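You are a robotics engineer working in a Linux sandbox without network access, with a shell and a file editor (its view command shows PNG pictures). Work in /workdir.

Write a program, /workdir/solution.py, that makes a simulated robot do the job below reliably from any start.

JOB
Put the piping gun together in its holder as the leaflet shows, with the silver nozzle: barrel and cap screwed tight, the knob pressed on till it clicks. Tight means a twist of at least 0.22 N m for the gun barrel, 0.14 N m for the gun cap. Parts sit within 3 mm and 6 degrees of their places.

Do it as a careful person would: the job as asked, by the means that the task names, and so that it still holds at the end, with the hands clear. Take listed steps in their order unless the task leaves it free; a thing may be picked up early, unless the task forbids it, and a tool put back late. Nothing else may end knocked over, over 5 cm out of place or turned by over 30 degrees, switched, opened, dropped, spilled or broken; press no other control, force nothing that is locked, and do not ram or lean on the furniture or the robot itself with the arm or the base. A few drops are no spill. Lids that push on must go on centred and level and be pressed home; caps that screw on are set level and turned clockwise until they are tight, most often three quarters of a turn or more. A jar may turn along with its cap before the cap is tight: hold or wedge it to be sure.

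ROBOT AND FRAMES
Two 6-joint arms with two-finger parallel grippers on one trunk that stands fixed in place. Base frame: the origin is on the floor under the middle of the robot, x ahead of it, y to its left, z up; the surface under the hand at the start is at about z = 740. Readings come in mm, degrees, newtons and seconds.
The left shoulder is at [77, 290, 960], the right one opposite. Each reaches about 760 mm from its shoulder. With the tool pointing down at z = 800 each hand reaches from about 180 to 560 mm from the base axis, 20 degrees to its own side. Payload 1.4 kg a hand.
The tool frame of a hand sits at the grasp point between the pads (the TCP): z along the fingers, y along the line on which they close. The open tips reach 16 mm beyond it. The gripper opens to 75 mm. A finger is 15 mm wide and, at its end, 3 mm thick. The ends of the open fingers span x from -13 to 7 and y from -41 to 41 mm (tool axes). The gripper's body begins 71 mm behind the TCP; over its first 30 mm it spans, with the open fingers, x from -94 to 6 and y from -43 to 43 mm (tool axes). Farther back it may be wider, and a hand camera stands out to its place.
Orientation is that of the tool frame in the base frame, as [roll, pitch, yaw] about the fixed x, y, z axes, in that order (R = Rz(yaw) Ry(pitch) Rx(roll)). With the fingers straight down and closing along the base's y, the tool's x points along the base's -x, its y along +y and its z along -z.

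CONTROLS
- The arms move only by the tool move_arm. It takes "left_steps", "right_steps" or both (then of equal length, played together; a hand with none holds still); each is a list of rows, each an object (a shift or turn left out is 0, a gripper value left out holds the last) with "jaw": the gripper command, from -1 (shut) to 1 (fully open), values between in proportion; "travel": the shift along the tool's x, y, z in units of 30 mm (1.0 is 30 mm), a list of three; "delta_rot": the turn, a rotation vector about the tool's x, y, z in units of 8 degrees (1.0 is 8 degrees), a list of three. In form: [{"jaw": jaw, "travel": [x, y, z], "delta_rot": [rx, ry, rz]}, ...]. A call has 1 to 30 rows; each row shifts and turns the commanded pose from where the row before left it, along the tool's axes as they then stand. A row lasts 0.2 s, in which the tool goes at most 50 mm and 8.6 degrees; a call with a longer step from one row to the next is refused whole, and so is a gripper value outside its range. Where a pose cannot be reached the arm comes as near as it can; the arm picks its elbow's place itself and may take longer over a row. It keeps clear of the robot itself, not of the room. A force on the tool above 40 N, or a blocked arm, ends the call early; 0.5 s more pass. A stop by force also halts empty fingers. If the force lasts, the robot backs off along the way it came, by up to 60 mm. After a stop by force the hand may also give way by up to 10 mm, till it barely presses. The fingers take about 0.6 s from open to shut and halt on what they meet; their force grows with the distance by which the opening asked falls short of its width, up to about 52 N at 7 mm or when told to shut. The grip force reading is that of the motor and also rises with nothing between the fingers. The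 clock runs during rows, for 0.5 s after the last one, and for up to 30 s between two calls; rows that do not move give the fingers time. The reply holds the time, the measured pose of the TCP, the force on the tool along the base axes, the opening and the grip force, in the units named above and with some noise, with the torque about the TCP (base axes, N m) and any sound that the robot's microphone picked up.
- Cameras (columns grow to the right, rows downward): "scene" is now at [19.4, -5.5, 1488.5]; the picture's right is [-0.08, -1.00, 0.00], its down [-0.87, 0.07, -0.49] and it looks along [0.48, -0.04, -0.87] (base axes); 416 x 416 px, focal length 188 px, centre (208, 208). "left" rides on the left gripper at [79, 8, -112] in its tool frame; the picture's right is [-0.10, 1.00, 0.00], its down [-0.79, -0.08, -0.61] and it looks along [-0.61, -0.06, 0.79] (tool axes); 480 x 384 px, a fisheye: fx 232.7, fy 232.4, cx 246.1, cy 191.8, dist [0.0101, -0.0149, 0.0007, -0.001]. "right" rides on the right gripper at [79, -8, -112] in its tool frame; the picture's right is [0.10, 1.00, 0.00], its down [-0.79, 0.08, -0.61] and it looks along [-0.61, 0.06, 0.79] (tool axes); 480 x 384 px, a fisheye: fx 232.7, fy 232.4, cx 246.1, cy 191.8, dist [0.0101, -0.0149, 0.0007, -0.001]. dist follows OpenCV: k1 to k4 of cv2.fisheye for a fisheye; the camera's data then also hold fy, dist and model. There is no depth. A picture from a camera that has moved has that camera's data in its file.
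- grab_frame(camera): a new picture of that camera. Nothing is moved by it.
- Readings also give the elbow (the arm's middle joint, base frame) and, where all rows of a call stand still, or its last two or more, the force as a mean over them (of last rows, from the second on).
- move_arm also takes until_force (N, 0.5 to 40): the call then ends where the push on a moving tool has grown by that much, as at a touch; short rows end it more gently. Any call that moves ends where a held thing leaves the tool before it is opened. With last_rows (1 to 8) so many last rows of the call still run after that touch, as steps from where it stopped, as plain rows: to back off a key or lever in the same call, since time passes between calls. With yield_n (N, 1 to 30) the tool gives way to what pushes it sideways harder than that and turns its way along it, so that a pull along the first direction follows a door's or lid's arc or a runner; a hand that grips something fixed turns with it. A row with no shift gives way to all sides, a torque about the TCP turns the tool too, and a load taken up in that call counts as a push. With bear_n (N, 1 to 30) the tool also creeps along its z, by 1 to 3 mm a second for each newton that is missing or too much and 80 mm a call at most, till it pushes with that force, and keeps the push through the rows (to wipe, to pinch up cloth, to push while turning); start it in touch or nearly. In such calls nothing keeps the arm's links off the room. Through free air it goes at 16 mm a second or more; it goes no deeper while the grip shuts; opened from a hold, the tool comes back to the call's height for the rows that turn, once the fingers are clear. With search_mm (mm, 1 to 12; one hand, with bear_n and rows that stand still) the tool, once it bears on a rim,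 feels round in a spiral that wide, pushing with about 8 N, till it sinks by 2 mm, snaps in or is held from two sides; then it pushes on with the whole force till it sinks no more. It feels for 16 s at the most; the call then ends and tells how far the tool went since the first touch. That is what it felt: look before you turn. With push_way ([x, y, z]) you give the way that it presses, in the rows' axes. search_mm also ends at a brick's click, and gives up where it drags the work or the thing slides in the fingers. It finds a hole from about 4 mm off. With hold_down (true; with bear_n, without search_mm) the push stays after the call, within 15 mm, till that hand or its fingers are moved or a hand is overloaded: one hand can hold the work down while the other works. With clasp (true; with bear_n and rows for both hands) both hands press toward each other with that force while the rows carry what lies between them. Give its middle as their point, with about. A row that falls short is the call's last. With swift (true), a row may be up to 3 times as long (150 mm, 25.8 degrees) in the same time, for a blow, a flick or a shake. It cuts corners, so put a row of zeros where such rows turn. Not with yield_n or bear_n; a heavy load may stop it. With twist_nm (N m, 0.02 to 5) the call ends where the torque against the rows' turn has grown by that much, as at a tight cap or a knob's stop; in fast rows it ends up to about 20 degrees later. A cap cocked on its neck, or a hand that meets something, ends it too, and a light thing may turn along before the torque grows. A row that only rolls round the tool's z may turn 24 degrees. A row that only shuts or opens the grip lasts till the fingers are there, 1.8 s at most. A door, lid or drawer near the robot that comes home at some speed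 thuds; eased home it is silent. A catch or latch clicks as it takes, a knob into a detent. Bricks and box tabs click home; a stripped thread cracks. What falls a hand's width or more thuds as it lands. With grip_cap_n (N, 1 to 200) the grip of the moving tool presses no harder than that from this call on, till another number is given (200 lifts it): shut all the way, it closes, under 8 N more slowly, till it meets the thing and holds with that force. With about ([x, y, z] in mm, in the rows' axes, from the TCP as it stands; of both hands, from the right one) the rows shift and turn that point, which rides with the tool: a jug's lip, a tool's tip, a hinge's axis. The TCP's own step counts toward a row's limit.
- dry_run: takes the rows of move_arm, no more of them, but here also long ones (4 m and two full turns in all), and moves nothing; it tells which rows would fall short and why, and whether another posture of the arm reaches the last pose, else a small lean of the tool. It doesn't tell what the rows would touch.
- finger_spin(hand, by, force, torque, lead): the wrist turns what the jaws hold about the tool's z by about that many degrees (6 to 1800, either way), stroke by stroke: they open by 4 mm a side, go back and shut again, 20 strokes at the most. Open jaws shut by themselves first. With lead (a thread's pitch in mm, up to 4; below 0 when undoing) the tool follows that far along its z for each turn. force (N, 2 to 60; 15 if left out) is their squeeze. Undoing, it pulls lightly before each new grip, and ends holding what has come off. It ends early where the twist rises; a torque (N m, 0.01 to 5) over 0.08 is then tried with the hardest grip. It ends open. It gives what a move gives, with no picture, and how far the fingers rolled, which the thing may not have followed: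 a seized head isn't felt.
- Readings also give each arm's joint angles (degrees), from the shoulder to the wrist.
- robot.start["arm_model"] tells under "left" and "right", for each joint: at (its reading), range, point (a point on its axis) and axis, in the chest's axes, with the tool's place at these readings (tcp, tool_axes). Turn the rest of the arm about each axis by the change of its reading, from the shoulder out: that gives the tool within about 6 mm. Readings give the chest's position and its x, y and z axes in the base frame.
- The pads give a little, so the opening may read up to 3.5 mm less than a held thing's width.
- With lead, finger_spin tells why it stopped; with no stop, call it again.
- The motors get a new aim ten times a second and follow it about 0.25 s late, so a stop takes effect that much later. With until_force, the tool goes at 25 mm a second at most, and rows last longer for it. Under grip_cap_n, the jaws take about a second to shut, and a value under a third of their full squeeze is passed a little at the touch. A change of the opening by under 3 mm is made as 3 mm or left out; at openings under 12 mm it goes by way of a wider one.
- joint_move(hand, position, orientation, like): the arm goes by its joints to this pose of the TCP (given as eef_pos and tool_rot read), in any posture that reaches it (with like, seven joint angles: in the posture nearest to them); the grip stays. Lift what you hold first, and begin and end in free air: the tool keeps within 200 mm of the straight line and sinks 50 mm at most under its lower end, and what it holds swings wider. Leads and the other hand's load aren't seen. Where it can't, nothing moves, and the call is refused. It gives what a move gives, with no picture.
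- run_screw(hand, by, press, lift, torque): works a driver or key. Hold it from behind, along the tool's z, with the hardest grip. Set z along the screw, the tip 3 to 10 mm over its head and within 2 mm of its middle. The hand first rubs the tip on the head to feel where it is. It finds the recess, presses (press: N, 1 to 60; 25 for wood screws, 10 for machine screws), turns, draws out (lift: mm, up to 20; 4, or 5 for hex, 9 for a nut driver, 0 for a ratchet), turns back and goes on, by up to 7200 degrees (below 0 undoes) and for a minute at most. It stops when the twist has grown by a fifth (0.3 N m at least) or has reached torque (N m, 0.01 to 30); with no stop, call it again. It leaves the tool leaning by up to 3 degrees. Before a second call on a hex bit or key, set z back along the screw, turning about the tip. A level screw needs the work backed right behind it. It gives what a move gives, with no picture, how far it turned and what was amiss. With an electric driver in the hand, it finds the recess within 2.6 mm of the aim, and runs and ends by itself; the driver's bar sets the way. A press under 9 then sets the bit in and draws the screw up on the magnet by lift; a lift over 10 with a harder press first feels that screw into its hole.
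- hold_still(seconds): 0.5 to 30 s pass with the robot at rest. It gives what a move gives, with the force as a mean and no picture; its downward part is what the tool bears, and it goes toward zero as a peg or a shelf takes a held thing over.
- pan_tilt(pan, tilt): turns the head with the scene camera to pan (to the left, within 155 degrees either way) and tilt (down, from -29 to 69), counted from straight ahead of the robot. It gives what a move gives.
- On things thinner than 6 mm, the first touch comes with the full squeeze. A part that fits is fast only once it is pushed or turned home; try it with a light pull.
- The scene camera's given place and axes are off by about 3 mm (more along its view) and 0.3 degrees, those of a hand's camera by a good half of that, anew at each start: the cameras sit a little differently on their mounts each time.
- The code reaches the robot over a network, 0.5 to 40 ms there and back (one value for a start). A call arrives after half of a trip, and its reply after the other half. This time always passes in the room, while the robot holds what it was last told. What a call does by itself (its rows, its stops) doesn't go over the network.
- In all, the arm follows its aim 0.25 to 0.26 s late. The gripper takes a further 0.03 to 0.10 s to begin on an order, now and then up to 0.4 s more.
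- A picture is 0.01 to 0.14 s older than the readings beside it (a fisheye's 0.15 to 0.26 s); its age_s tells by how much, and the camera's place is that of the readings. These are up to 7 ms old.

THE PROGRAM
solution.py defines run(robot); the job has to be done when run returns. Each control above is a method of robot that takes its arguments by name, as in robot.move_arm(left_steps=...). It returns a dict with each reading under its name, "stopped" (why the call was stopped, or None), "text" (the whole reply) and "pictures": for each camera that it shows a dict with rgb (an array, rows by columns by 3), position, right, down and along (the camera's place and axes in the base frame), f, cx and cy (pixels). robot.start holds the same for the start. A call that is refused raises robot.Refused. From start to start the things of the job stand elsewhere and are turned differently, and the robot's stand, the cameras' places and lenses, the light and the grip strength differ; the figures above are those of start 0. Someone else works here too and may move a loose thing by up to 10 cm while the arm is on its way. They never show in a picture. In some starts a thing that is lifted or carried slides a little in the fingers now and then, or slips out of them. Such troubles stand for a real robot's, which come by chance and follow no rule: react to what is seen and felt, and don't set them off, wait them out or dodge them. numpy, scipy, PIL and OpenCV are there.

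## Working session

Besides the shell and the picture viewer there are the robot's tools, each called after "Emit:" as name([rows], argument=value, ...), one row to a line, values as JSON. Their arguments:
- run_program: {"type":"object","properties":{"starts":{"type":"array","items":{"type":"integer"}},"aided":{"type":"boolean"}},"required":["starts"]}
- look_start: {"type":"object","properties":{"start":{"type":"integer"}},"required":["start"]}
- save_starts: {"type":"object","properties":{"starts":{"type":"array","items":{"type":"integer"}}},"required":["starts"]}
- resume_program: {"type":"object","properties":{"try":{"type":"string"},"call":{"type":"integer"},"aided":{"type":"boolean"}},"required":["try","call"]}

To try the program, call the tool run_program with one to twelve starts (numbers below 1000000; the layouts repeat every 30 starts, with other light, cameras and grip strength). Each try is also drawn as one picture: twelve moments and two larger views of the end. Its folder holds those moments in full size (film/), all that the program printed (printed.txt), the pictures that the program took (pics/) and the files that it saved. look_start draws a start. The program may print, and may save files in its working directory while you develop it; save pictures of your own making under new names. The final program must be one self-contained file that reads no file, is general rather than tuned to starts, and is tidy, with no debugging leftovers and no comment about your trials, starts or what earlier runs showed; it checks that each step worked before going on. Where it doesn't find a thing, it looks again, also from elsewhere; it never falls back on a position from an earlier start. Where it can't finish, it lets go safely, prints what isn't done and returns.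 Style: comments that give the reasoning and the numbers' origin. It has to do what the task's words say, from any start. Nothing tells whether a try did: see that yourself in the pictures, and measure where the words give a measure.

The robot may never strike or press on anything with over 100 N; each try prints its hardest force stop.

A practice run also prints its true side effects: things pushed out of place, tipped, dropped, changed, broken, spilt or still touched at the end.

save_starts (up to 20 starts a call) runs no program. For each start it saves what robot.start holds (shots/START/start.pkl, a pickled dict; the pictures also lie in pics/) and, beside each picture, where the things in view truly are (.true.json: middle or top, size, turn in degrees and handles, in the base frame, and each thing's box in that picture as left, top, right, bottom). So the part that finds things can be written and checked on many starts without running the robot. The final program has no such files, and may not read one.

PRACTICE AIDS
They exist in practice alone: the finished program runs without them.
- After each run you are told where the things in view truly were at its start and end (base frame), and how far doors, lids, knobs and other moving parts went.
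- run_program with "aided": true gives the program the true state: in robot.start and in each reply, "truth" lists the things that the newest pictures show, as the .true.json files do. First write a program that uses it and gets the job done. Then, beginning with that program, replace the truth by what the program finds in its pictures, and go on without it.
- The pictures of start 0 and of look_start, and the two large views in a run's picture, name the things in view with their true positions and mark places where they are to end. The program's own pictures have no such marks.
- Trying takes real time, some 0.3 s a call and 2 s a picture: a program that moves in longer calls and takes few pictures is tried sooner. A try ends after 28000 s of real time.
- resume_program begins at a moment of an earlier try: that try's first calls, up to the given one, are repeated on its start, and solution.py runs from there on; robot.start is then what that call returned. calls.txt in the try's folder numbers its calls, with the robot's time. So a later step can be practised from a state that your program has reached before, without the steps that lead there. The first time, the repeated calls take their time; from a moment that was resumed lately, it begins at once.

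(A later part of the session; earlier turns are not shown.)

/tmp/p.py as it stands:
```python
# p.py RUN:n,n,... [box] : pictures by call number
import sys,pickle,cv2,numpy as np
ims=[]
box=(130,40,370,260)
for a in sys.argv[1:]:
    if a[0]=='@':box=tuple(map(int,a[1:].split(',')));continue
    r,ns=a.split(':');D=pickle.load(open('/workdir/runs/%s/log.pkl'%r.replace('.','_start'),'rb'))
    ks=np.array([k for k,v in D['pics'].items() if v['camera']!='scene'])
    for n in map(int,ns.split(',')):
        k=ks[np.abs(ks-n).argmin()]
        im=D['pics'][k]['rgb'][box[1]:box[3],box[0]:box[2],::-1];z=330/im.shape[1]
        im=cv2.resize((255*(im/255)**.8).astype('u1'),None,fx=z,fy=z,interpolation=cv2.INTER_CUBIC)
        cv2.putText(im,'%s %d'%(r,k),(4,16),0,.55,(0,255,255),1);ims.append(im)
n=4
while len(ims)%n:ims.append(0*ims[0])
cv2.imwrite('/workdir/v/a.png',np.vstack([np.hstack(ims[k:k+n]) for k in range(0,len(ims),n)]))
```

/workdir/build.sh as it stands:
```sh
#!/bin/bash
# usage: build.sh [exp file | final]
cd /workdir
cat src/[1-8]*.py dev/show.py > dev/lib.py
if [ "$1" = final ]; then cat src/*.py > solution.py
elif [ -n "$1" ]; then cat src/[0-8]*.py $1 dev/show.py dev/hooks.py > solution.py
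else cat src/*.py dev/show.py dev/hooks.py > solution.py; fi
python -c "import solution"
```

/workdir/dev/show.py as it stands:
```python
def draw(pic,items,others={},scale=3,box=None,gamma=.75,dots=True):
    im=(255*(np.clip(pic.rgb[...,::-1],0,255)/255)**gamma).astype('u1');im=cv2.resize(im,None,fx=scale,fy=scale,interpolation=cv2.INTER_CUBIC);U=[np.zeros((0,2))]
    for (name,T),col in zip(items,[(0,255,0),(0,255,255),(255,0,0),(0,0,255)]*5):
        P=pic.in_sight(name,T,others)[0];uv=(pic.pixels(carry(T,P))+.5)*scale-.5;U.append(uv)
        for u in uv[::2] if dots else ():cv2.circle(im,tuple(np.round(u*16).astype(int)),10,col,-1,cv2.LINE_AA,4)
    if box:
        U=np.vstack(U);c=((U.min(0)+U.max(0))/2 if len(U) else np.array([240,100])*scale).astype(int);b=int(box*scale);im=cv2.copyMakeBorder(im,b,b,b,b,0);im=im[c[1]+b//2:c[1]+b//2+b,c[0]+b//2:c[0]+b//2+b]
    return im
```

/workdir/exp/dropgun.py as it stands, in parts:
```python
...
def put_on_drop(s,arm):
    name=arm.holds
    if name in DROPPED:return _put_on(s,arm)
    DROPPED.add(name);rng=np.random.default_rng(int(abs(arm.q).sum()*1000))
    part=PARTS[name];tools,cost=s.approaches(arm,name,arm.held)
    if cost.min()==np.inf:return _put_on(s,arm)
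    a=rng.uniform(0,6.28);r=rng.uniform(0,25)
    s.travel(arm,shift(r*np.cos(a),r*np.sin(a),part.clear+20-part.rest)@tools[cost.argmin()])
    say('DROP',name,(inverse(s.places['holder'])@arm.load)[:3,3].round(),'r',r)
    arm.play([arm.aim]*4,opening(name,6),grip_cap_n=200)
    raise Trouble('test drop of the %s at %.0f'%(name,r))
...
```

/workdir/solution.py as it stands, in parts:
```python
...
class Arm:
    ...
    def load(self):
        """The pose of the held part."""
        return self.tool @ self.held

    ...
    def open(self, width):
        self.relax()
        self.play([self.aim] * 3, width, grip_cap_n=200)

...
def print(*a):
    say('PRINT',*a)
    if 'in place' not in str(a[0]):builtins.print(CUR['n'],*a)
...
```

Emit:
run_program(starts=[374,375,376,377,378,379,380,381,382,383,384,385])

```text
start 374: the program ran to its end; ended at 910 s after 703 calls; force stops 0; side effects: none; picture: runs/059_start374/film.png
truly, at the start (base frame, mm): gun collar middle [530.0, 132.0, 752.0], turned 42.0 degrees; round nozzle middle [282.0, 131.0, 757.0], turned -57.0 degrees; gun plunger middle [435.0, -183.0, 807.0], turned 116.0 degrees; dose sleeve middle [386.0, -16.0, 751.0], turned 99.0 degrees; gun barrel middle [260.0, 242.0, 760.0], turned 146.0 degrees; gun cap middle [518.0, 5.0, 749.0], turned 81.0 degrees; gun knob middle [310.0, -145.0, 752.0], turned -140.0 degrees; star nozzle middle [425.0, 254.0, 762.0], turned -90.0 degrees; nozzle block middle [425.0, 290.0, 750.0], turned -90.0 degrees
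truly, at the end (base frame, mm): gun collar middle [435.0, 100.0, 802.0], turned 88.0 degrees; dose sleeve middle [434.0, 100.0, 902.0], turned 121.0 degrees; gun barrel middle [435.0, 100.0, 840.0], turned -174.0 degrees; gun cap middle [435.0, 100.0, 882.0], turned 81.0 degrees; gun knob middle [434.0, 100.0, 935.0], turned -106.0 degrees; mill crank middle [340.0, 590.0, 749.0], turned 0.0 degrees; thumb nut middle [330.0, 675.0, 748.0], turned -90.0 degrees; long shaft roller middle [453.0, 632.0, 770.0], turned 16.0 degrees; thumb nut middle [330.0, 735.0, 748.0], turned -90.0 degrees; nozzle block middle [425.0, 290.0, 750.0], turned -90.0 degrees; star nozzle middle [425.0, 254.0, 762.0], turned -90.0 degrees; roller rest middle [495.0, 655.0, 747.0], turned -90.0 degrees; short shaft roller middle [537.0, 655.0, 770.0], turned 1.0 degrees
171 Trouble: the barrel has to be taken anew.
703 The piping gun is put together.

start 375: the program ran to its end; ended at 841 s after 628 calls; force stops 0; side effects: none; picture: runs/059_start375/film.png
truly, at the start (base frame, mm): gun collar middle [551.0, 130.0, 752.0], turned -82.0 degrees; round nozzle middle [265.0, 169.0, 757.0], turned 120.0 degrees; gun plunger middle [310.0, -233.0, 807.0], turned 127.0 degrees; dose sleeve middle [406.0, -80.0, 751.0], turned -153.0 degrees; gun barrel middle [302.0, 1.0, 760.0], turned 103.0 degrees; gun cap middle [420.0, -166.0, 749.0], turned -13.0 degrees; gun knob middle [574.0, 49.0, 752.0], turned -155.0 degrees; star nozzle middle [425.0, 154.0, 762.0], turned -90.0 degrees; nozzle block middle [425.0, 190.0, 750.0], turned -90.0 degrees; mill crank middle [340.0, 490.0, 749.0], turned 0.0 degrees
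truly, at the end (base frame, mm): gun collar middle [435.0, 0.0, 802.0], turned -152.0 degrees; dose sleeve middle [435.0, 0.0, 902.0], turned -174.0 degrees; gun barrel middle [435.0, 0.0, 840.0], turned -141.0 degrees; gun cap middle [435.0, 0.0, 882.0], turned 5.0 degrees; gun knob middle [435.0, 1.0, 935.0], turned -174.0 degrees; thumb nut middle [330.0, 575.0, 748.0], turned -90.0 degrees; mill crank middle [340.0, 490.0, 749.0], turned 0.0 degrees; thumb nut middle [330.0, 635.0, 748.0], turned -90.0 degrees; long shaft roller middle [453.0, 532.0, 770.0], turned 16.0 degrees; roller rest middle [495.0, 555.0, 747.0], turned -90.0 degrees; short shaft roller middle [537.0, 555.0, 770.0], turned 1.0 degrees; nozzle block middle [425.0, 190.0, 750.0], turned -90.0 degrees
628 The piping gun is put together.

start 376: the program ran to its end; ended at 898 s after 701 calls; force stops 0; side effects: none; picture: runs/059_start376/film.png
truly, at the start (base frame, mm): gun collar middle [571.0, 221.0, 752.0], turned -131.0 degrees; round nozzle middle [382.0, 175.0, 757.0], turned -63.0 degrees; gun plunger middle [663.0, 113.0, 807.0], turned 175.0 degrees; dose sleeve middle [461.0, -185.0, 751.0], turned -73.0 degrees; gun barrel middle [599.0, 382.0, 760.0], turned -143.0 degrees; gun cap middle [516.0, -58.0, 749.0], turned 26.0 degrees; gun knob middle [300.0, -84.0, 752.0], turned -160.0 degrees; star nozzle middle [475.0, 254.0, 762.0], turned -90.0 degrees; nozzle block middle [475.0, 290.0, 750.0], turned -90.0 degrees; mill crank middle [390.0, 590.0, 749.0], turned 0.0 degrees
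truly, at the end (base frame, mm): gun collar middle [485.0, 100.0, 802.0], turned -91.0 degrees; dose sleeve middle [485.0, 100.0, 902.0], turned -36.0 degrees; gun barrel middle [485.0, 100.0, 840.0], turned 66.0 degrees; gun cap middle [485.0, 100.0, 882.0], turned 34.0 degrees; gun knob middle [484.0, 99.0, 935.0], turned -126.0 degrees; mill crank middle [390.0, 590.0, 749.0], turned 0.0 degrees; thumb nut middle [380.0, 675.0, 748.0], turned -90.0 degrees; long shaft roller middle [503.0, 632.0, 770.0], turned 16.0 degrees; nozzle block middle [475.0, 290.0, 750.0], turned -90.0 degrees; star nozzle middle [475.0, 254.0, 762.0], turned -90.0 degrees; roller rest middle [545.0, 655.0, 747.0], turned -90.0 degrees; short shaft roller middle [587.0, 655.0, 770.0], turned 1.0 degrees
701 The piping gun is put together.

start 377: the program ran to its end; ended at 875 s after 643 calls; force stops 0; side effects: none; picture: runs/059_start377/film.png
truly, at the start (base frame, mm): gun collar middle [304.0, -31.0, 752.0], turned -68.0 degrees; round nozzle middle [334.0, -175.0, 757.0], turned 57.0 degrees; gun plunger middle [387.0, 42.0, 807.0], turned 100.0 degrees; dose sleeve middle [644.0, -176.0, 751.0], turned -103.0 degrees; gun barrel middle [607.0, 133.0, 760.0], turned 139.0 degrees; gun cap middle [587.0, 38.0, 749.0], turned 152.0 degrees; gun knob middle [389.0, -58.0, 752.0], turned -124.0 degrees; star nozzle middle [475.0, 104.0, 762.0], turned -90.0 degrees; nozzle block middle [475.0, 140.0, 750.0], turned -90.0 degrees; mill crank middle [390.0, 440.0, 749.0], turned 0.0 degrees
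truly, at the end (base frame, mm): gun collar middle [485.0, -50.0, 802.0], turned -92.0 degrees; gun plunger middle [485.0, -50.0, 865.0], turned 93.0 degrees; dose sleeve middle [486.0, -50.0, 902.0], turned -73.0 degrees; gun barrel middle [485.0, -50.0, 840.0], turned 56.0 degrees; gun cap middle [485.0, -50.0, 882.0], turned 112.0 degrees; gun knob middle [485.0, -50.0, 935.0], turned -132.0 degrees; thumb nut middle [380.0, 525.0, 748.0], turned -90.0 degrees; thumb nut middle [380.0, 585.0, 748.0], turned -90.0 degrees; mill crank middle [390.0, 440.0, 749.0], turned 0.0 degrees; long shaft roller middle [503.0, 482.0, 770.0], turned 16.0 degrees; roller rest middle [545.0, 505.0, 747.0], turned -90.0 degrees; short shaft roller middle [587.0, 505.0, 770.0], turned 1.0 degrees
643 The piping gun is put together.

start 378: the program ran to its end; ended at 1943 s after 1064 calls; force stops 0; side effects: none; picture: runs/059_start378/film.png
truly, at the start (base frame, mm): gun collar middle [234.0, 246.0, 752.0], turned -124.0 degrees; round nozzle middle [391.0, -50.0, 757.0], turned -122.0 degrees; gun plunger middle [542.0, 196.0, 807.0], turned 133.0 degrees; dose sleeve middle [428.0, -193.0, 751.0], turned -7.0 degrees; gun barrel middle [509.0, 23.0, 760.0], turned -117.0 degrees; gun cap middle [458.0, 230.0, 749.0], turned -114.0 degrees; gun knob middle [266.0, 158.0, 752.0], turned 150.0 degrees; star nozzle middle [375.0, 254.0, 762.0], turned -90.0 degrees; nozzle block middle [375.0, 290.0, 750.0], turned -90.0 degrees; mill crank middle [290.0, 590.0, 749.0], turned 0.0 degrees; long shaft roller middle [403.0, 632.0, 770.0], turned 16.0 degrees
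truly, at the end (base frame, mm): gun collar middle [385.0, 100.0, 802.0], turned -92.0 degrees; gun plunger middle [385.0, 100.0, 865.0], turned 106.0 degrees; dose sleeve middle [385.0, 101.0, 902.0], turned 32.0 degrees; gun barrel middle [385.0, 100.0, 840.0], turned 115.0 degrees; gun cap middle [385.0, 100.0, 882.0], turned -105.0 degrees; gun knob middle [357.0, 101.0, 758.0], turned -157.0 degrees; mill crank middle [290.0, 590.0, 749.0], turned 0.0 degrees; thumb nut middle [280.0, 675.0, 748.0], turned -90.0 degrees; long shaft roller middle [403.0, 632.0, 770.0], turned 16.0 degrees; thumb nut middle [280.0, 735.0, 748.0], turned -90.0 degrees; nozzle block middle [375.0, 290.0, 750.0], turned -90.0 degrees; roller rest middle [445.0, 655.0, 747.0], turned -90.0 degrees; star nozzle middle [375.0, 254.0, 762.0], turned -90.0 degrees; short shaft roller middle [487.0, 655.0, 770.0], turned 1.0 degrees
602 Trouble: stopped in row 7 (left hand): the held thing left the tool; the commanded pose is now the measured one.
644 Trouble: the knob is nowhere to be seen.
693 Trouble: the knob is nowhere to be seen.
751 Trouble: the knob is nowhere to be seen.
791 Trouble: the knob is nowhere to be seen.
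842 Trouble: the knob is nowhere to be seen.
891 Trouble: the knob is nowhere to be seen.
940 Trouble: the knob is nowhere to be seen.
1003 Trouble: the knob is nowhere to be seen.
1059 Trouble: the knob is nowhere to be seen.
1059 Stopped: the knob could not be fitted.
1064 Not done: knob.

start 379: the program ran to its end; ended at 869 s after 650 calls; force stops 0; side effects: none; picture: runs/059_start379/film.png
truly, at the start (base frame, mm): gun collar middle [297.0, 162.0, 752.0], turned -144.0 degrees; round nozzle middle [383.0, 240.0, 757.0], turned 153.0 degrees; gun plunger middle [462.0, -153.0, 807.0], turned -19.0 degrees; dose sleeve middle [525.0, -46.0, 751.0], turned 72.0 degrees; gun barrel middle [550.0, -161.0, 760.0], turned 129.0 degrees; gun cap middle [507.0, 48.0, 749.0], turned 98.0 degrees; gun knob middle [279.0, -114.0, 752.0], turned 17.0 degrees; star nozzle middle [425.0, 104.0, 762.0], turned -90.0 degrees; nozzle block middle [425.0, 140.0, 750.0], turned -90.0 degrees
truly, at the end (base frame, mm): gun collar middle [435.0, -50.0, 802.0], turned -152.0 degrees; dose sleeve middle [435.0, -50.0, 902.0], turned 54.0 degrees; gun barrel middle [435.0, -50.0, 840.0], turned -144.0 degrees; gun cap middle [435.0, -50.0, 882.0], turned 108.0 degrees; gun knob middle [435.0, -51.0, 935.0], turned -3.0 degrees; thumb nut middle [330.0, 525.0, 748.0], turned -90.0 degrees; thumb nut middle [330.0, 585.0, 748.0], turned -90.0 degrees; mill crank middle [340.0, 440.0, 749.0], turned 0.0 degrees; long shaft roller middle [453.0, 482.0, 770.0], turned 16.0 degrees; roller rest middle [495.0, 505.0, 747.0], turned -90.0 degrees; short shaft roller middle [537.0, 505.0, 770.0], turned 1.0 degrees
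650 The piping gun is put together.

start 380: the program ran to its end; ended at 868 s after 656 calls; force stops 0; side effects: none; picture: runs/059_start380/film.png
truly, at the start (base frame, mm): gun collar middle [505.0, -72.0, 752.0], turned -76.0 degrees; round nozzle middle [375.0, -151.0, 757.0], turned 163.0 degrees; gun plunger middle [554.0, 8.0, 807.0], turned 157.0 degrees; dose sleeve middle [220.0, -321.0, 751.0], turned -158.0 degrees; gun barrel middle [242.0, -157.0, 760.0], turned 81.0 degrees; gun cap middle [365.0, -271.0, 749.0], turned 15.0 degrees; gun knob middle [299.0, -52.0, 752.0], turned 10.0 degrees; star nozzle middle [375.0, 104.0, 762.0], turned -90.0 degrees; nozzle block middle [375.0, 140.0, 750.0], turned -90.0 degrees; mill crank middle [290.0, 440.0, 749.0], turned 0.0 degrees; leaflet middle [720.0, 57.0, 873.0], turned -87.0 degrees
truly, at the end (base frame, mm): gun collar middle [385.0, -50.0, 802.0], turned -32.0 degrees; gun plunger middle [384.0, -51.0, 865.0], turned 165.0 degrees; dose sleeve middle [385.0, -50.0, 902.0], turned 143.0 degrees; gun barrel middle [385.0, -50.0, 840.0], turned -151.0 degrees; gun cap middle [385.0, -50.0, 882.0], turned 44.0 degrees; gun knob middle [384.0, -51.0, 935.0], turned -8.0 degrees; thumb nut middle [280.0, 525.0, 748.0], turned -90.0 degrees; thumb nut middle [280.0, 585.0, 748.0], turned -90.0 degrees; mill crank middle [290.0, 440.0, 749.0], turned 0.0 degrees; long shaft roller middle [403.0, 482.0, 770.0], turned 16.0 degrees; roller rest middle [445.0, 505.0, 747.0], turned -90.0 degrees; short shaft roller middle [487.0, 505.0, 770.0], turned 1.0 degrees; flour drawer middle [315.0, 870.0, 761.0], turned -90.0 degrees
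584 Trouble: the knob is no longer there.
656 The piping gun is put together.

start 381: the program ran to its end; ended at 843 s after 664 calls; force stops 0; side effects: none; picture: runs/059_start381/film.png
truly, at the start (base frame, mm): gun collar middle [622.0, 167.0, 752.0], turned 36.0 degrees; round nozzle middle [487.0, -204.0, 757.0], turned -123.0 degrees; gun plunger middle [520.0, -101.0, 807.0], turned 21.0 degrees; dose sleeve middle [402.0, -189.0, 751.0], turned -59.0 degrees; gun barrel middle [510.0, -1.0, 760.0], turned -87.0 degrees; gun cap middle [274.0, -120.0, 749.0], turned 177.0 degrees; gun knob middle [346.0, -253.0, 752.0], turned -67.0 degrees; star nozzle middle [425.0, 54.0, 762.0], turned -90.0 degrees; nozzle block middle [425.0, 90.0, 750.0], turned -90.0 degrees; mill crank middle [340.0, 390.0, 749.0], turned 0.0 degrees; leaflet middle [696.0, -211.0, 873.0], turned -94.0 degrees; long shaft roller middle [453.0, 432.0, 770.0], turned 16.0 degrees; thumb nut middle [330.0, 475.0, 748.0], turned -90.0 degrees
truly, at the end (base frame, mm): gun collar middle [435.0, -100.0, 802.0], turned -31.0 degrees; round nozzle middle [435.0, -100.0, 778.0], turned -102.0 degrees; gun plunger middle [434.0, -101.0, 865.0], turned 33.0 degrees; dose sleeve middle [435.0, -100.0, 902.0], turned -56.0 degrees; gun barrel middle [435.0, -100.0, 840.0], turned 108.0 degrees; gun cap middle [435.0, -100.0, 882.0], turned 139.0 degrees; gun knob middle [434.0, -101.0, 935.0], turned -46.0 degrees; thumb nut middle [330.0, 535.0, 748.0], turned -90.0 degrees; thumb nut middle [330.0, 475.0, 748.0], turned -90.0 degrees; mill crank middle [340.0, 390.0, 749.0], turned 0.0 degrees; long shaft roller middle [453.0, 432.0, 770.0], turned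 16.0 degrees; roller rest middle [495.0, 455.0, 747.0], turned -90.0 degrees; short shaft roller middle [537.0, 455.0, 770.0], turned 1.0 degrees; flour drawer middle [365.0, 820.0, 761.0], turned -90.0 degrees
664 The piping gun is put together.

start 382: the program ran to its end; ended at 835 s after 642 calls; force stops 0; side effects: none; picture: runs/059_start382/film.png
truly, at the start (base frame, mm): gun collar middle [265.0, 150.0, 752.0], turned -64.0 degrees; round nozzle middle [270.0, 10.0, 757.0], turned 61.0 degrees; gun plunger middle [357.0, -264.0, 807.0], turned -148.0 degrees; dose sleeve middle [449.0, -205.0, 751.0], turned -29.0 degrees; gun barrel middle [490.0, -72.0, 760.0], turned -36.0 degrees; gun cap middle [346.0, -158.0, 749.0], turned -117.0 degrees; gun knob middle [302.0, -90.0, 752.0], turned 89.0 degrees; star nozzle middle [375.0, 154.0, 762.0], turned -90.0 degrees; nozzle block middle [375.0, 190.0, 750.0], turned -90.0 degrees; leaflet middle [695.0, 101.0, 873.0], turned -83.0 degrees; mill crank middle [290.0, 490.0, 749.0], turned 0.0 degrees
truly, at the end (base frame, mm): gun collar middle [385.0, 0.0, 802.0], turned -32.0 degrees; round nozzle middle [385.0, 0.0, 778.0], turned 68.0 degrees; gun plunger middle [385.0, -1.0, 865.0], turned -108.0 degrees; dose sleeve middle [385.0, 0.0, 902.0], turned 4.0 degrees; gun barrel middle [385.0, 0.0, 840.0], turned -163.0 degrees; gun cap middle [385.0, 0.0, 882.0], turned -77.0 degrees; gun knob middle [385.0, -1.0, 935.0], turned 78.0 degrees; mill crank middle [290.0, 490.0, 749.0], turned 0.0 degrees; thumb nut middle [280.0, 575.0, 748.0], turned -90.0 degrees; thumb nut middle [280.0, 635.0, 748.0], turned -90.0 degrees; long shaft roller middle [403.0, 532.0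, 770.0], turned 16.0 degrees; roller rest middle [445.0, 555.0, 747.0], turned -90.0 degrees; short shaft roller middle [487.0, 555.0, 770.0], turned 1.0 degrees; nozzle block middle [375.0, 190.0, 750.0], turned -90.0 degrees; star nozzle middle [375.0, 154.0, 762.0], turned -90.0 degrees
642 The piping gun is put together.

start 383: the program ran to its end; ended at 1025 s after 818 calls; force stops 0; side effects: none; picture: runs/059_start383/film.png
truly, at the start (base frame, mm): gun collar middle [426.0, 278.0, 752.0], turned 133.0 degrees; round nozzle middle [552.0, 174.0, 757.0], turned 78.0 degrees; gun plunger middle [424.0, -160.0, 807.0], turned 80.0 degrees; dose sleeve middle [503.0, -123.0, 751.0], turned -47.0 degrees; gun barrel middle [481.0, -29.0, 760.0], turned -109.0 degrees; gun cap middle [242.0, -118.0, 749.0], turned -50.0 degrees; gun knob middle [397.0, -218.0, 752.0], turned -77.0 degrees; star nozzle middle [375.0, 104.0, 762.0], turned -90.0 degrees; nozzle block middle [375.0, 140.0, 750.0], turned -90.0 degrees; mill crank middle [290.0, 440.0, 749.0], turned 0.0 degrees
truly, at the end (base frame, mm): gun collar middle [385.0, -50.0, 802.0], turned 88.0 degrees; round nozzle middle [385.0, -50.0, 778.0], turned 28.0 degrees; gun plunger middle [386.0, -50.0, 865.0], turned 99.0 degrees; dose sleeve middle [386.0, -50.0, 902.0], turned -32.0 degrees; gun barrel middle [385.0, -50.0, 840.0], turned 147.0 degrees; gun cap middle [385.0, -50.0, 882.0], turned -80.0 degrees; gun knob middle [386.0, -50.0, 935.0], turned -61.0 degrees; thumb nut middle [280.0, 525.0, 748.0], turned -90.0 degrees; thumb nut middle [280.0, 585.0, 748.0], turned -90.0 degrees; mill crank middle [290.0, 440.0, 749.0], turned 0.0 degrees; long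 shaft roller middle [403.0, 482.0, 770.0], turned 16.0 degrees; roller rest middle [445.0, 505.0, 747.0], turned -90.0 degrees; short shaft roller middle [487.0, 505.0, 770.0], turned 1.0 degrees
107 Trouble: stopped in row 4 (left hand): the held thing left the tool; the commanded pose is now the measured one.
818 The piping gun is put together.

start 384: the program ran to its end; ended at 871 s after 638 calls; force stops 0; side effects: none; picture: runs/059_start384/film.png
truly, at the start (base frame, mm): gun collar middle [350.0, 237.0, 752.0], turned -153.0 degrees; round nozzle middle [583.0, 286.0, 757.0], turned 93.0 degrees; gun plunger middle [362.0, -113.0, 807.0], turned 99.0 degrees; dose sleeve middle [487.0, -20.0, 751.0], turned 136.0 degrees; gun barrel middle [372.0, 5.0, 760.0], turned 131.0 degrees; gun cap middle [582.0, 133.0, 749.0], turned -127.0 degrees; gun knob middle [572.0, -76.0, 752.0], turned -161.0 degrees; mill crank middle [390.0, 590.0, 749.0], turned 0.0 degrees; thumb nut middle [380.0, 675.0, 748.0], turned -90.0 degrees; thumb nut middle [380.0, 735.0, 748.0], turned -90.0 degrees; long shaft roller middle [503.0, 632.0, 770.0], turned 16.0 degrees; nozzle block middle [475.0, 290.0, 750.0], turned -90.0 degrees; star nozzle middle [475.0, 254.0, 762.0], turned -90.0 degrees; roller rest middle [545.0, 655.0, 747.0], turned -90.0 degrees; short shaft roller middle [587.0, 655.0, 770.0], turned 1.0 degrees
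truly, at the end (base frame, mm): gun collar middle [485.0, 100.0, 802.0], turned -152.0 degrees; gun plunger middle [486.0, 100.0, 865.0], turned 137.0 degrees; dose sleeve middle [485.0, 100.0, 902.0], turned 155.0 degrees; gun barrel middle [485.0, 100.0, 840.0], turned -142.0 degrees; gun cap middle [485.0, 100.0, 882.0], turned -128.0 degrees; gun knob middle [486.0, 100.0, 935.0], turned -132.0 degrees; mill crank middle [390.0, 590.0, 749.0], turned 0.0 degrees; thumb nut middle [380.0, 675.0, 748.0], turned -90.0 degrees; long shaft roller middle [503.0, 632.0, 770.0], turned 16.0 degrees; nozzle block middle [475.0, 290.0, 750.0], turned -90.0 degrees; star nozzle middle [475.0, 254.0, 762.0], turned -90.0 degrees; roller rest middle [545.0, 655.0, 747.0], turned -90.0 degrees; short shaft roller middle [587.0, 655.0, 770.0], turned 1.0 degrees
638 The piping gun is put together.

start 385: the program ran to its end; ended at 834 s after 622 calls; force stops 0; side effects: none; picture: runs/059_start385/film.png
truly, at the start (base frame, mm): gun collar middle [492.0, -56.0, 752.0], turned -140.0 degrees; round nozzle middle [474.0, 21.0, 757.0], turned -180.0 degrees; gun plunger middle [274.0, -47.0, 807.0], turned -46.0 degrees; dose sleeve middle [347.0, -83.0, 751.0], turned 46.0 degrees; gun barrel middle [494.0, 290.0, 760.0], turned 154.0 degrees; gun cap middle [475.0, -253.0, 749.0], turned 12.0 degrees; gun knob middle [203.0, -34.0, 752.0], turned -46.0 degrees; star nozzle middle [375.0, 154.0, 762.0], turned -90.0 degrees; nozzle block middle [375.0, 190.0, 750.0], turned -90.0 degrees; mill crank middle [290.0, 490.0, 749.0], turned 0.0 degrees
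truly, at the end (base frame, mm): gun collar middle [385.0, 0.0, 802.0], turned -92.0 degrees; gun plunger middle [385.0, -1.0, 865.0], turned -58.0 degrees; dose sleeve middle [385.0, 0.0, 902.0], turned 48.0 degrees; gun barrel middle [385.0, 0.0, 840.0], turned 48.0 degrees; gun cap middle [385.0, 0.0, 882.0], turned 52.0 degrees; gun knob middle [385.0, -1.0, 935.0], turned -146.0 degrees; mill crank middle [290.0, 490.0, 749.0], turned 0.0 degrees; thumb nut middle [280.0, 575.0, 748.0], turned -90.0 degrees; thumb nut middle [280.0, 635.0, 748.0], turned -90.0 degrees; long shaft roller middle [403.0, 532.0, 770.0], turned 16.0 degrees; roller rest middle [445.0, 555.0, 747.0], turned -90.0 degrees; short shaft roller middle [487.0, 555.0, 770.0], turned 1.0 degrees; nozzle block middle [375.0, 190.0, 750.0], turned -90.0 degrees; star nozzle middle [375.0, 154.0, 762.0], turned -90.0 degrees
622 The piping gun is put together.
```

```bash
cd /workdir && awk '/> add knob/{f=1} f' runs/059_start378/dbg.txt | grep -E "recognise|PRINT|> pick|> put|load|!!|inspect" | head -24 | cut -c1-150; python - <<'E'
import pickle,sys;sys.path.insert(0,'/workdir')
import solution,numpy as np
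D=pickle.load(open('runs/059_start378/log.pkl','rb'))
for m in D['log']:
    if m['kind']=='move' and 596<m['n']<605:print(m['n'],m['tool'][:3,3].round(),m['w'])
print([k for k in D['pics'] if 600<k<760])
print(D['bench']['places']['holder'].round(2))
E
python /tmp/p.py @0,0,480,262 059.378:611,614,622,625,629,632,636,639,660,664,710,715
```

```text
[586 772] > inspect knob
[589 776]   recognise knob [260.1 158.4 751.6] tilt 0 head -133 truth 
[589 776] < inspect True
[589 776] > pick knob
[601 795]   load knob moved [ 0.   0.5  0.2 -0.1  0.2  0. ] 
[601 795] > put_on left
[602 797] !! move_arm stopped in row 7 (left hand): the held thing left the tool; the commanded pose is now the measured one {'heard': 'thud', 'stoppe
[602 797] PRINT Trouble: stopped in row 7 (left hand): the held thing left the tool; the commanded pose is now the measured one.
[610 808] > inspect knob
[613 814]   recognise knob None truth 
[616 818]   recognise knob None truth 
[616 818] < inspect False
[638 869] > inspect knob
[641 873]   recognise knob None truth 
[644 883]   recognise knob None truth 
[644 883] < inspect False
[644 883] PRINT Trouble: the knob is nowhere to be seen.
[656 904] > inspect knob
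[659 910]   recognise knob None truth 
[662 920]   recognise knob None truth 
[662 920] < inspect False
[687 984] > inspect knob
[690 988]   recognise knob None truth 
[693 998]   recognise knob None truth 
597 [260. 161. 764.] 56.0
598 [259. 161. 763.] 32.5
599 [253. 158. 807.] 32.5
602 [307. 132. 989.] 7.6
603 [307. 132. 989.] 0.0
604 [307. 132. 989.] 0.0
[601, 610, 613, 616, 619, 623, 627, 631, 635, 638, 641, 644, 650, 653, 656, 659, 662, 665, 668, 672, 676, 680, 684, 687, 690, 693, 699, 702, 705, 708, 711, 714, 717, 721, 725, 729, 733, 736, 739, 742, 745, 748, 751, 757]
[[  1.     0.01   0.   379.55]
 [ -0.01   1.     0.    99.44]
 [  0.     0.     1.   740.  ]
 [  0.     0.     0.     1.  ]]
```

View /workdir/v/a.png

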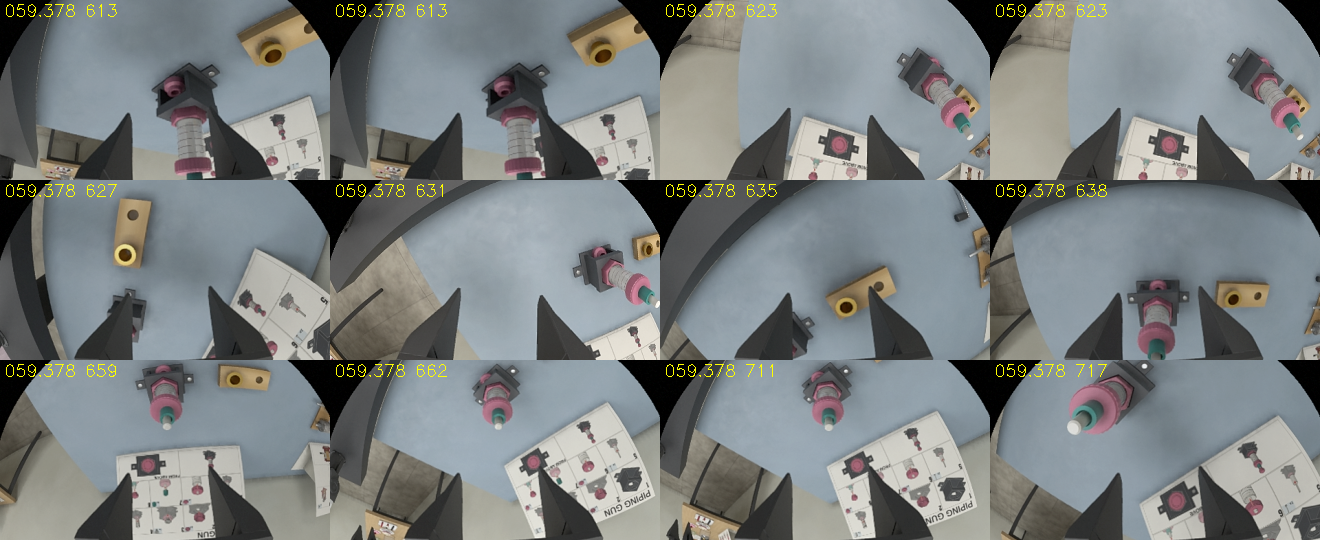

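```bash
cd /workdir && sed -e 's/r=rng.uniform(0,25)/r=rng.uniform(0,9)/' -e 's/    say(.DROP./    arm.slide(shift(0,0,part.entry+8-part.clear-20)@arm.tool) if name!="cap" else None\n&/' exp/dropgun.py > exp/dropgun2.py && sed -n 8,16p exp/dropgun2.py && ./build.sh exp/dropgun2.py
```

```text
    DROPPED.add(name);rng=np.random.default_rng(int(abs(arm.q).sum()*1000))
    part=PARTS[name];tools,cost=s.approaches(arm,name,arm.held)
    if cost.min()==np.inf:return _put_on(s,arm)
    a=rng.uniform(0,6.28);r=rng.uniform(0,9)
    s.travel(arm,shift(r*np.cos(a),r*np.sin(a),part.clear+20-part.rest)@tools[cost.argmin()])
    arm.slide(shift(0,0,part.entry+8-part.clear-20)@arm.tool) if name!="cap" else None
    say('DROP',name,(inverse(s.places['holder'])@arm.load)[:3,3].round(),'r',r)
    arm.play([arm.aim]*4,opening(name,6),grip_cap_n=200)
    raise Trouble('test drop of the %s at %.0f'%(name,r))
```

Emit:
run_program(starts=[360,361,363,365], aided=true)

```text
start 360: the program ran to its end; ended at 1698 s after 991 calls; force stops 0; side effects: none; picture: runs/060_start360/film.png
truly, at the start (base frame, mm): gun collar middle [531.0, 153.0, 752.0], turned -13.0 degrees; round nozzle middle [599.0, 1.0, 757.0], turned -54.0 degrees; gun plunger middle [312.0, -96.0, 807.0], turned -128.0 degrees; dose sleeve middle [398.0, -134.0, 751.0], turned -141.0 degrees; gun barrel middle [290.0, 85.0, 760.0], turned -85.0 degrees; gun cap middle [374.0, -243.0, 749.0], turned 12.0 degrees; gun knob middle [538.0, -53.0, 752.0], turned -97.0 degrees; star nozzle middle [425.0, 154.0, 762.0], turned -90.0 degrees; nozzle block middle [425.0, 190.0, 750.0], turned -90.0 degrees; mill crank middle [340.0, 490.0, 749.0], turned 0.0 degrees
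truly, at the end (base frame, mm): gun collar middle [435.0, 0.0, 802.0], turned -32.0 degrees; gun plunger middle [436.0, 0.0, 865.0], turned -126.0 degrees; dose sleeve middle [436.0, -1.0, 902.0], turned 6.0 degrees; gun barrel middle [435.0, 0.0, 840.0], turned 143.0 degrees; gun cap middle [435.0, 0.0, 882.0], turned -23.0 degrees; gun knob middle [436.0, 0.0, 935.0], turned -107.0 degrees; thumb nut middle [330.0, 575.0, 748.0], turned -90.0 degrees; mill crank middle [340.0, 490.0, 749.0], turned 0.0 degrees; thumb nut middle [330.0, 635.0, 748.0], turned -90.0 degrees; long shaft roller middle [453.0, 532.0, 770.0], turned 16.0 degrees; roller rest middle [495.0, 555.0, 747.0], turned -90.0 degrees; short shaft roller middle [537.0, 555.0, 770.0], turned 1.0 degrees; nozzle block middle [425.0, 190.0, 750.0], turned -90.0 degrees
67 Trouble: test drop of the collar at 8.
148 Trouble: test drop of the nozzle at 7.
177 Trouble: the fingers have not got the nozzle.
248 Trouble: stopped in row 4 (left hand): the held thing left the tool; the commanded pose is now the measured one.
275 Trouble: test drop of the barrel at 9.
509 Trouble: test drop of the plunger at 1.
540 Trouble: test drop of the cap at 3.
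597 Trouble: the cap has to be taken anew.
809 Trouble: test drop of the sleeve at 3.
906 Trouble: test drop of the knob at 8.
991 The piping gun is put together.

start 361: the program ran to its end; ended at 2861 s after 1385 calls; force stops 0; side effects: none; picture: runs/060_start361/film.png
truly, at the start (base frame, mm): gun collar middle [217.0, 272.0, 752.0], turned 170.0 degrees; round nozzle middle [509.0, -23.0, 757.0], turned 4.0 degrees; gun plunger middle [281.0, -94.0, 807.0], turned -115.0 degrees; dose sleeve middle [270.0, -40.0, 751.0], turned 147.0 degrees; gun barrel middle [463.0, -159.0, 760.0], turned 36.0 degrees; gun cap middle [344.0, -234.0, 749.0], turned 108.0 degrees; gun knob middle [289.0, 146.0, 752.0], turned -38.0 degrees; star nozzle middle [375.0, 204.0, 762.0], turned -90.0 degrees; nozzle block middle [375.0, 240.0, 750.0], turned -90.0 degrees; leaflet middle [697.0, 108.0, 873.0], turned -90.0 degrees; mill crank middle [290.0, 540.0, 749.0], turned 0.0 degrees
truly, at the end (base frame, mm): gun collar middle [385.0, 50.0, 802.0], turned 148.0 degrees; gun plunger middle [385.0, 50.0, 865.0], turned 119.0 degrees; gun barrel middle [385.0, 50.0, 840.0], turned -74.0 degrees; gun cap middle [385.0, 50.0, 882.0], turned 159.0 degrees; gun knob middle [266.0, 149.0, 752.0], turned -53.0 degrees; mill crank middle [290.0, 540.0, 749.0], turned 0.0 degrees; thumb nut middle [280.0, 625.0, 748.0], turned -90.0 degrees; long shaft roller middle [403.0, 582.0, 770.0], turned 16.0 degrees; thumb nut middle [280.0, 685.0, 748.0], turned -90.0 degrees; roller rest middle [445.0, 605.0, 747.0], turned -90.0 degrees; short shaft roller middle [487.0, 605.0, 770.0], turned 1.0 degrees; nozzle block middle [375.0, 240.0, 750.0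], turned -90.0 degrees; star nozzle middle [375.0, 204.0, 762.0], turned -90.0 degrees
54 Trouble: the collar is no longer there.
77 Trouble: test drop of the collar at 6.
160 Trouble: test drop of the nozzle at 4.
193 Trouble: test drop of the barrel at 4.
346 Trouble: test drop of the plunger at 0.
453 Trouble: the plunger is nowhere to be seen.
546 Trouble: the plunger is nowhere to be seen.
615 Trouble: the plunger is nowhere to be seen.
719 Trouble: the plunger is nowhere to be seen.
907 Trouble: test drop of the cap at 3.
1077 Trouble: test drop of the sleeve at 2.
1129 Trouble: the sleeve is nowhere to be seen.
1181 Trouble: the sleeve is nowhere to be seen.
1232 Trouble: the sleeve is nowhere to be seen.
1282 Trouble: the sleeve is nowhere to be seen.
1331 Trouble: the sleeve is nowhere to be seen.
1381 Trouble: the sleeve is nowhere to be seen.
1381 Stopped: the sleeve could not be fitted.
1385 Not done: sleeve, knob.

start 363: the program ran to its end; ended at 1726 s after 990 calls; force stops 1, the hardest at 40 N; side effects: none; picture: runs/060_start363/film.png
truly, at the start (base frame, mm): gun collar middle [289.0, 327.0, 752.0], turned -89.0 degrees; round nozzle middle [257.0, -18.0, 757.0], turned -74.0 degrees; gun plunger middle [463.0, -245.0, 807.0], turned 172.0 degrees; dose sleeve middle [222.0, -92.0, 751.0], turned 59.0 degrees; gun barrel middle [529.0, 105.0, 760.0], turned 64.0 degrees; gun cap middle [402.0, -128.0, 749.0], turned -121.0 degrees; gun knob middle [280.0, 187.0, 752.0], turned 20.0 degrees; star nozzle middle [375.0, 204.0, 762.0], turned -90.0 degrees; nozzle block middle [375.0, 240.0, 750.0], turned -90.0 degrees; mill crank middle [290.0, 540.0, 749.0], turned 0.0 degrees; long shaft roller middle [403.0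, 582.0, 770.0], turned 16.0 degrees; leaflet middle [711.0, 86.0, 873.0], turned -86.0 degrees; roller rest middle [445.0, 605.0, 747.0], turned -90.0 degrees; short shaft roller middle [487.0, 605.0, 770.0], turned 1.0 degrees; thumb nut middle [280.0, 625.0, 748.0], turned -90.0 degrees
truly, at the end (base frame, mm): gun collar middle [385.0, 50.0, 802.0], turned -92.0 degrees; dose sleeve middle [385.0, 50.0, 902.0], turned -57.0 degrees; gun barrel middle [385.0, 50.0, 840.0], turned -4.0 degrees; gun cap middle [385.0, 50.0, 882.0], turned -35.0 degrees; gun knob middle [384.0, 50.0, 935.0], turned 161.0 degrees; mill crank middle [290.0, 540.0, 749.0], turned 0.0 degrees; thumb nut middle [280.0, 625.0, 748.0], turned -90.0 degrees; long shaft roller middle [403.0, 582.0, 770.0], turned 16.0 degrees; thumb nut middle [280.0, 685.0, 748.0], turned -90.0 degrees; roller rest middle [445.0, 605.0, 747.0], turned -90.0 degrees; short shaft roller middle [487.0, 605.0, 770.0], turned 1.0 degrees; nozzle block middle [375.0, 240.0, 750.0], turned -90.0 degrees; star nozzle middle [375.0, 204.0, 762.0], turned -90.0 degrees
67 Trouble: test drop of the collar at 6.
98 Trouble: test drop of the nozzle at 7.
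117 Trouble: the barrel is no longer there.
141 Trouble: test drop of the barrel at 9.
359 Trouble: test drop of the plunger at 5.
390 Trouble: test drop of the cap at 7.
441 Trouble: stopped in row 29 (right hand): the force on the tool passed its limit at 40 N (the readings are from after the stop); the commanded pose is now the measured one.
495 Trouble: the cap has to be taken anew.
532 Trouble: the cap has to be taken anew.
736 Trouble: test drop of the sleeve at 5.
825 Trouble: test drop of the knob at 1.
888 Trouble: the knob has to be taken anew.
990 The piping gun is put together.

start 365: the program ran to its end; ended at 1477 s after 883 calls; force stops 0; side effects: none; picture: runs/060_start365/film.png
truly, at the start (base frame, mm): gun collar middle [473.0, 388.0, 752.0], turned 59.0 degrees; round nozzle middle [256.0, 192.0, 757.0], turned -68.0 degrees; gun plunger middle [524.0, 190.0, 807.0], turned -43.0 degrees; dose sleeve middle [507.0, -226.0, 751.0], turned -170.0 degrees; gun barrel middle [418.0, -23.0, 760.0], turned 22.0 degrees; gun cap middle [502.0, -72.0, 749.0], turned -131.0 degrees; gun knob middle [521.0, 109.0, 752.0], turned 130.0 degrees; star nozzle middle [375.0, 204.0, 762.0], turned -90.0 degrees; nozzle block middle [375.0, 240.0, 750.0], turned -90.0 degrees; mill crank middle [290.0, 540.0, 749.0], turned 0.0 degrees; long shaft roller middle [403.0, 582.0, 770.0], turned 16.0 degrees; thumb nut middle [280.0, 625.0, 748.0], turned -90.0 degrees; roller rest middle [445.0, 605.0, 747.0], turned -90.0 degrees; short shaft roller middle [487.0, 605.0, 770.0], turned 1.0 degrees
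truly, at the end (base frame, mm): gun collar middle [385.0, 50.0, 802.0], turned -32.0 degrees; dose sleeve middle [385.0, 50.0, 902.0], turned -134.0 degrees; gun barrel middle [385.0, 50.0, 840.0], turned 152.0 degrees; gun cap middle [385.0, 50.0, 882.0], turned -94.0 degrees; gun knob middle [385.0, 50.0, 935.0], turned -50.0 degrees; mill crank middle [290.0, 540.0, 749.0], turned 0.0 degrees; thumb nut middle [280.0, 625.0, 748.0], turned -90.0 degrees; long shaft roller middle [403.0, 582.0, 770.0], turned 16.0 degrees; thumb nut middle [280.0, 685.0, 748.0], turned -90.0 degrees; roller rest middle [445.0, 605.0, 747.0], turned -90.0 degrees; short shaft roller middle [487.0, 605.0, 770.0], turned 1.0 degrees; nozzle block middle [375.0, 240.0, 750.0], turned -90.0 degrees; star nozzle middle [375.0, 204.0, 762.0], turned -90.0 degrees
66 Trouble: test drop of the collar at 9.
153 Trouble: test drop of the nozzle at 5.
185 Trouble: test drop of the barrel at 3.
349 Trouble: test drop of the plunger at 6.
379 Trouble: test drop of the cap at 7.
450 Trouble: the cap has to be taken anew.
658 Trouble: test drop of the sleeve at 4.
751 Trouble: test drop of the knob at 8.
806 Trouble: the knob has to be taken anew.
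883 The piping gun is put together.
```

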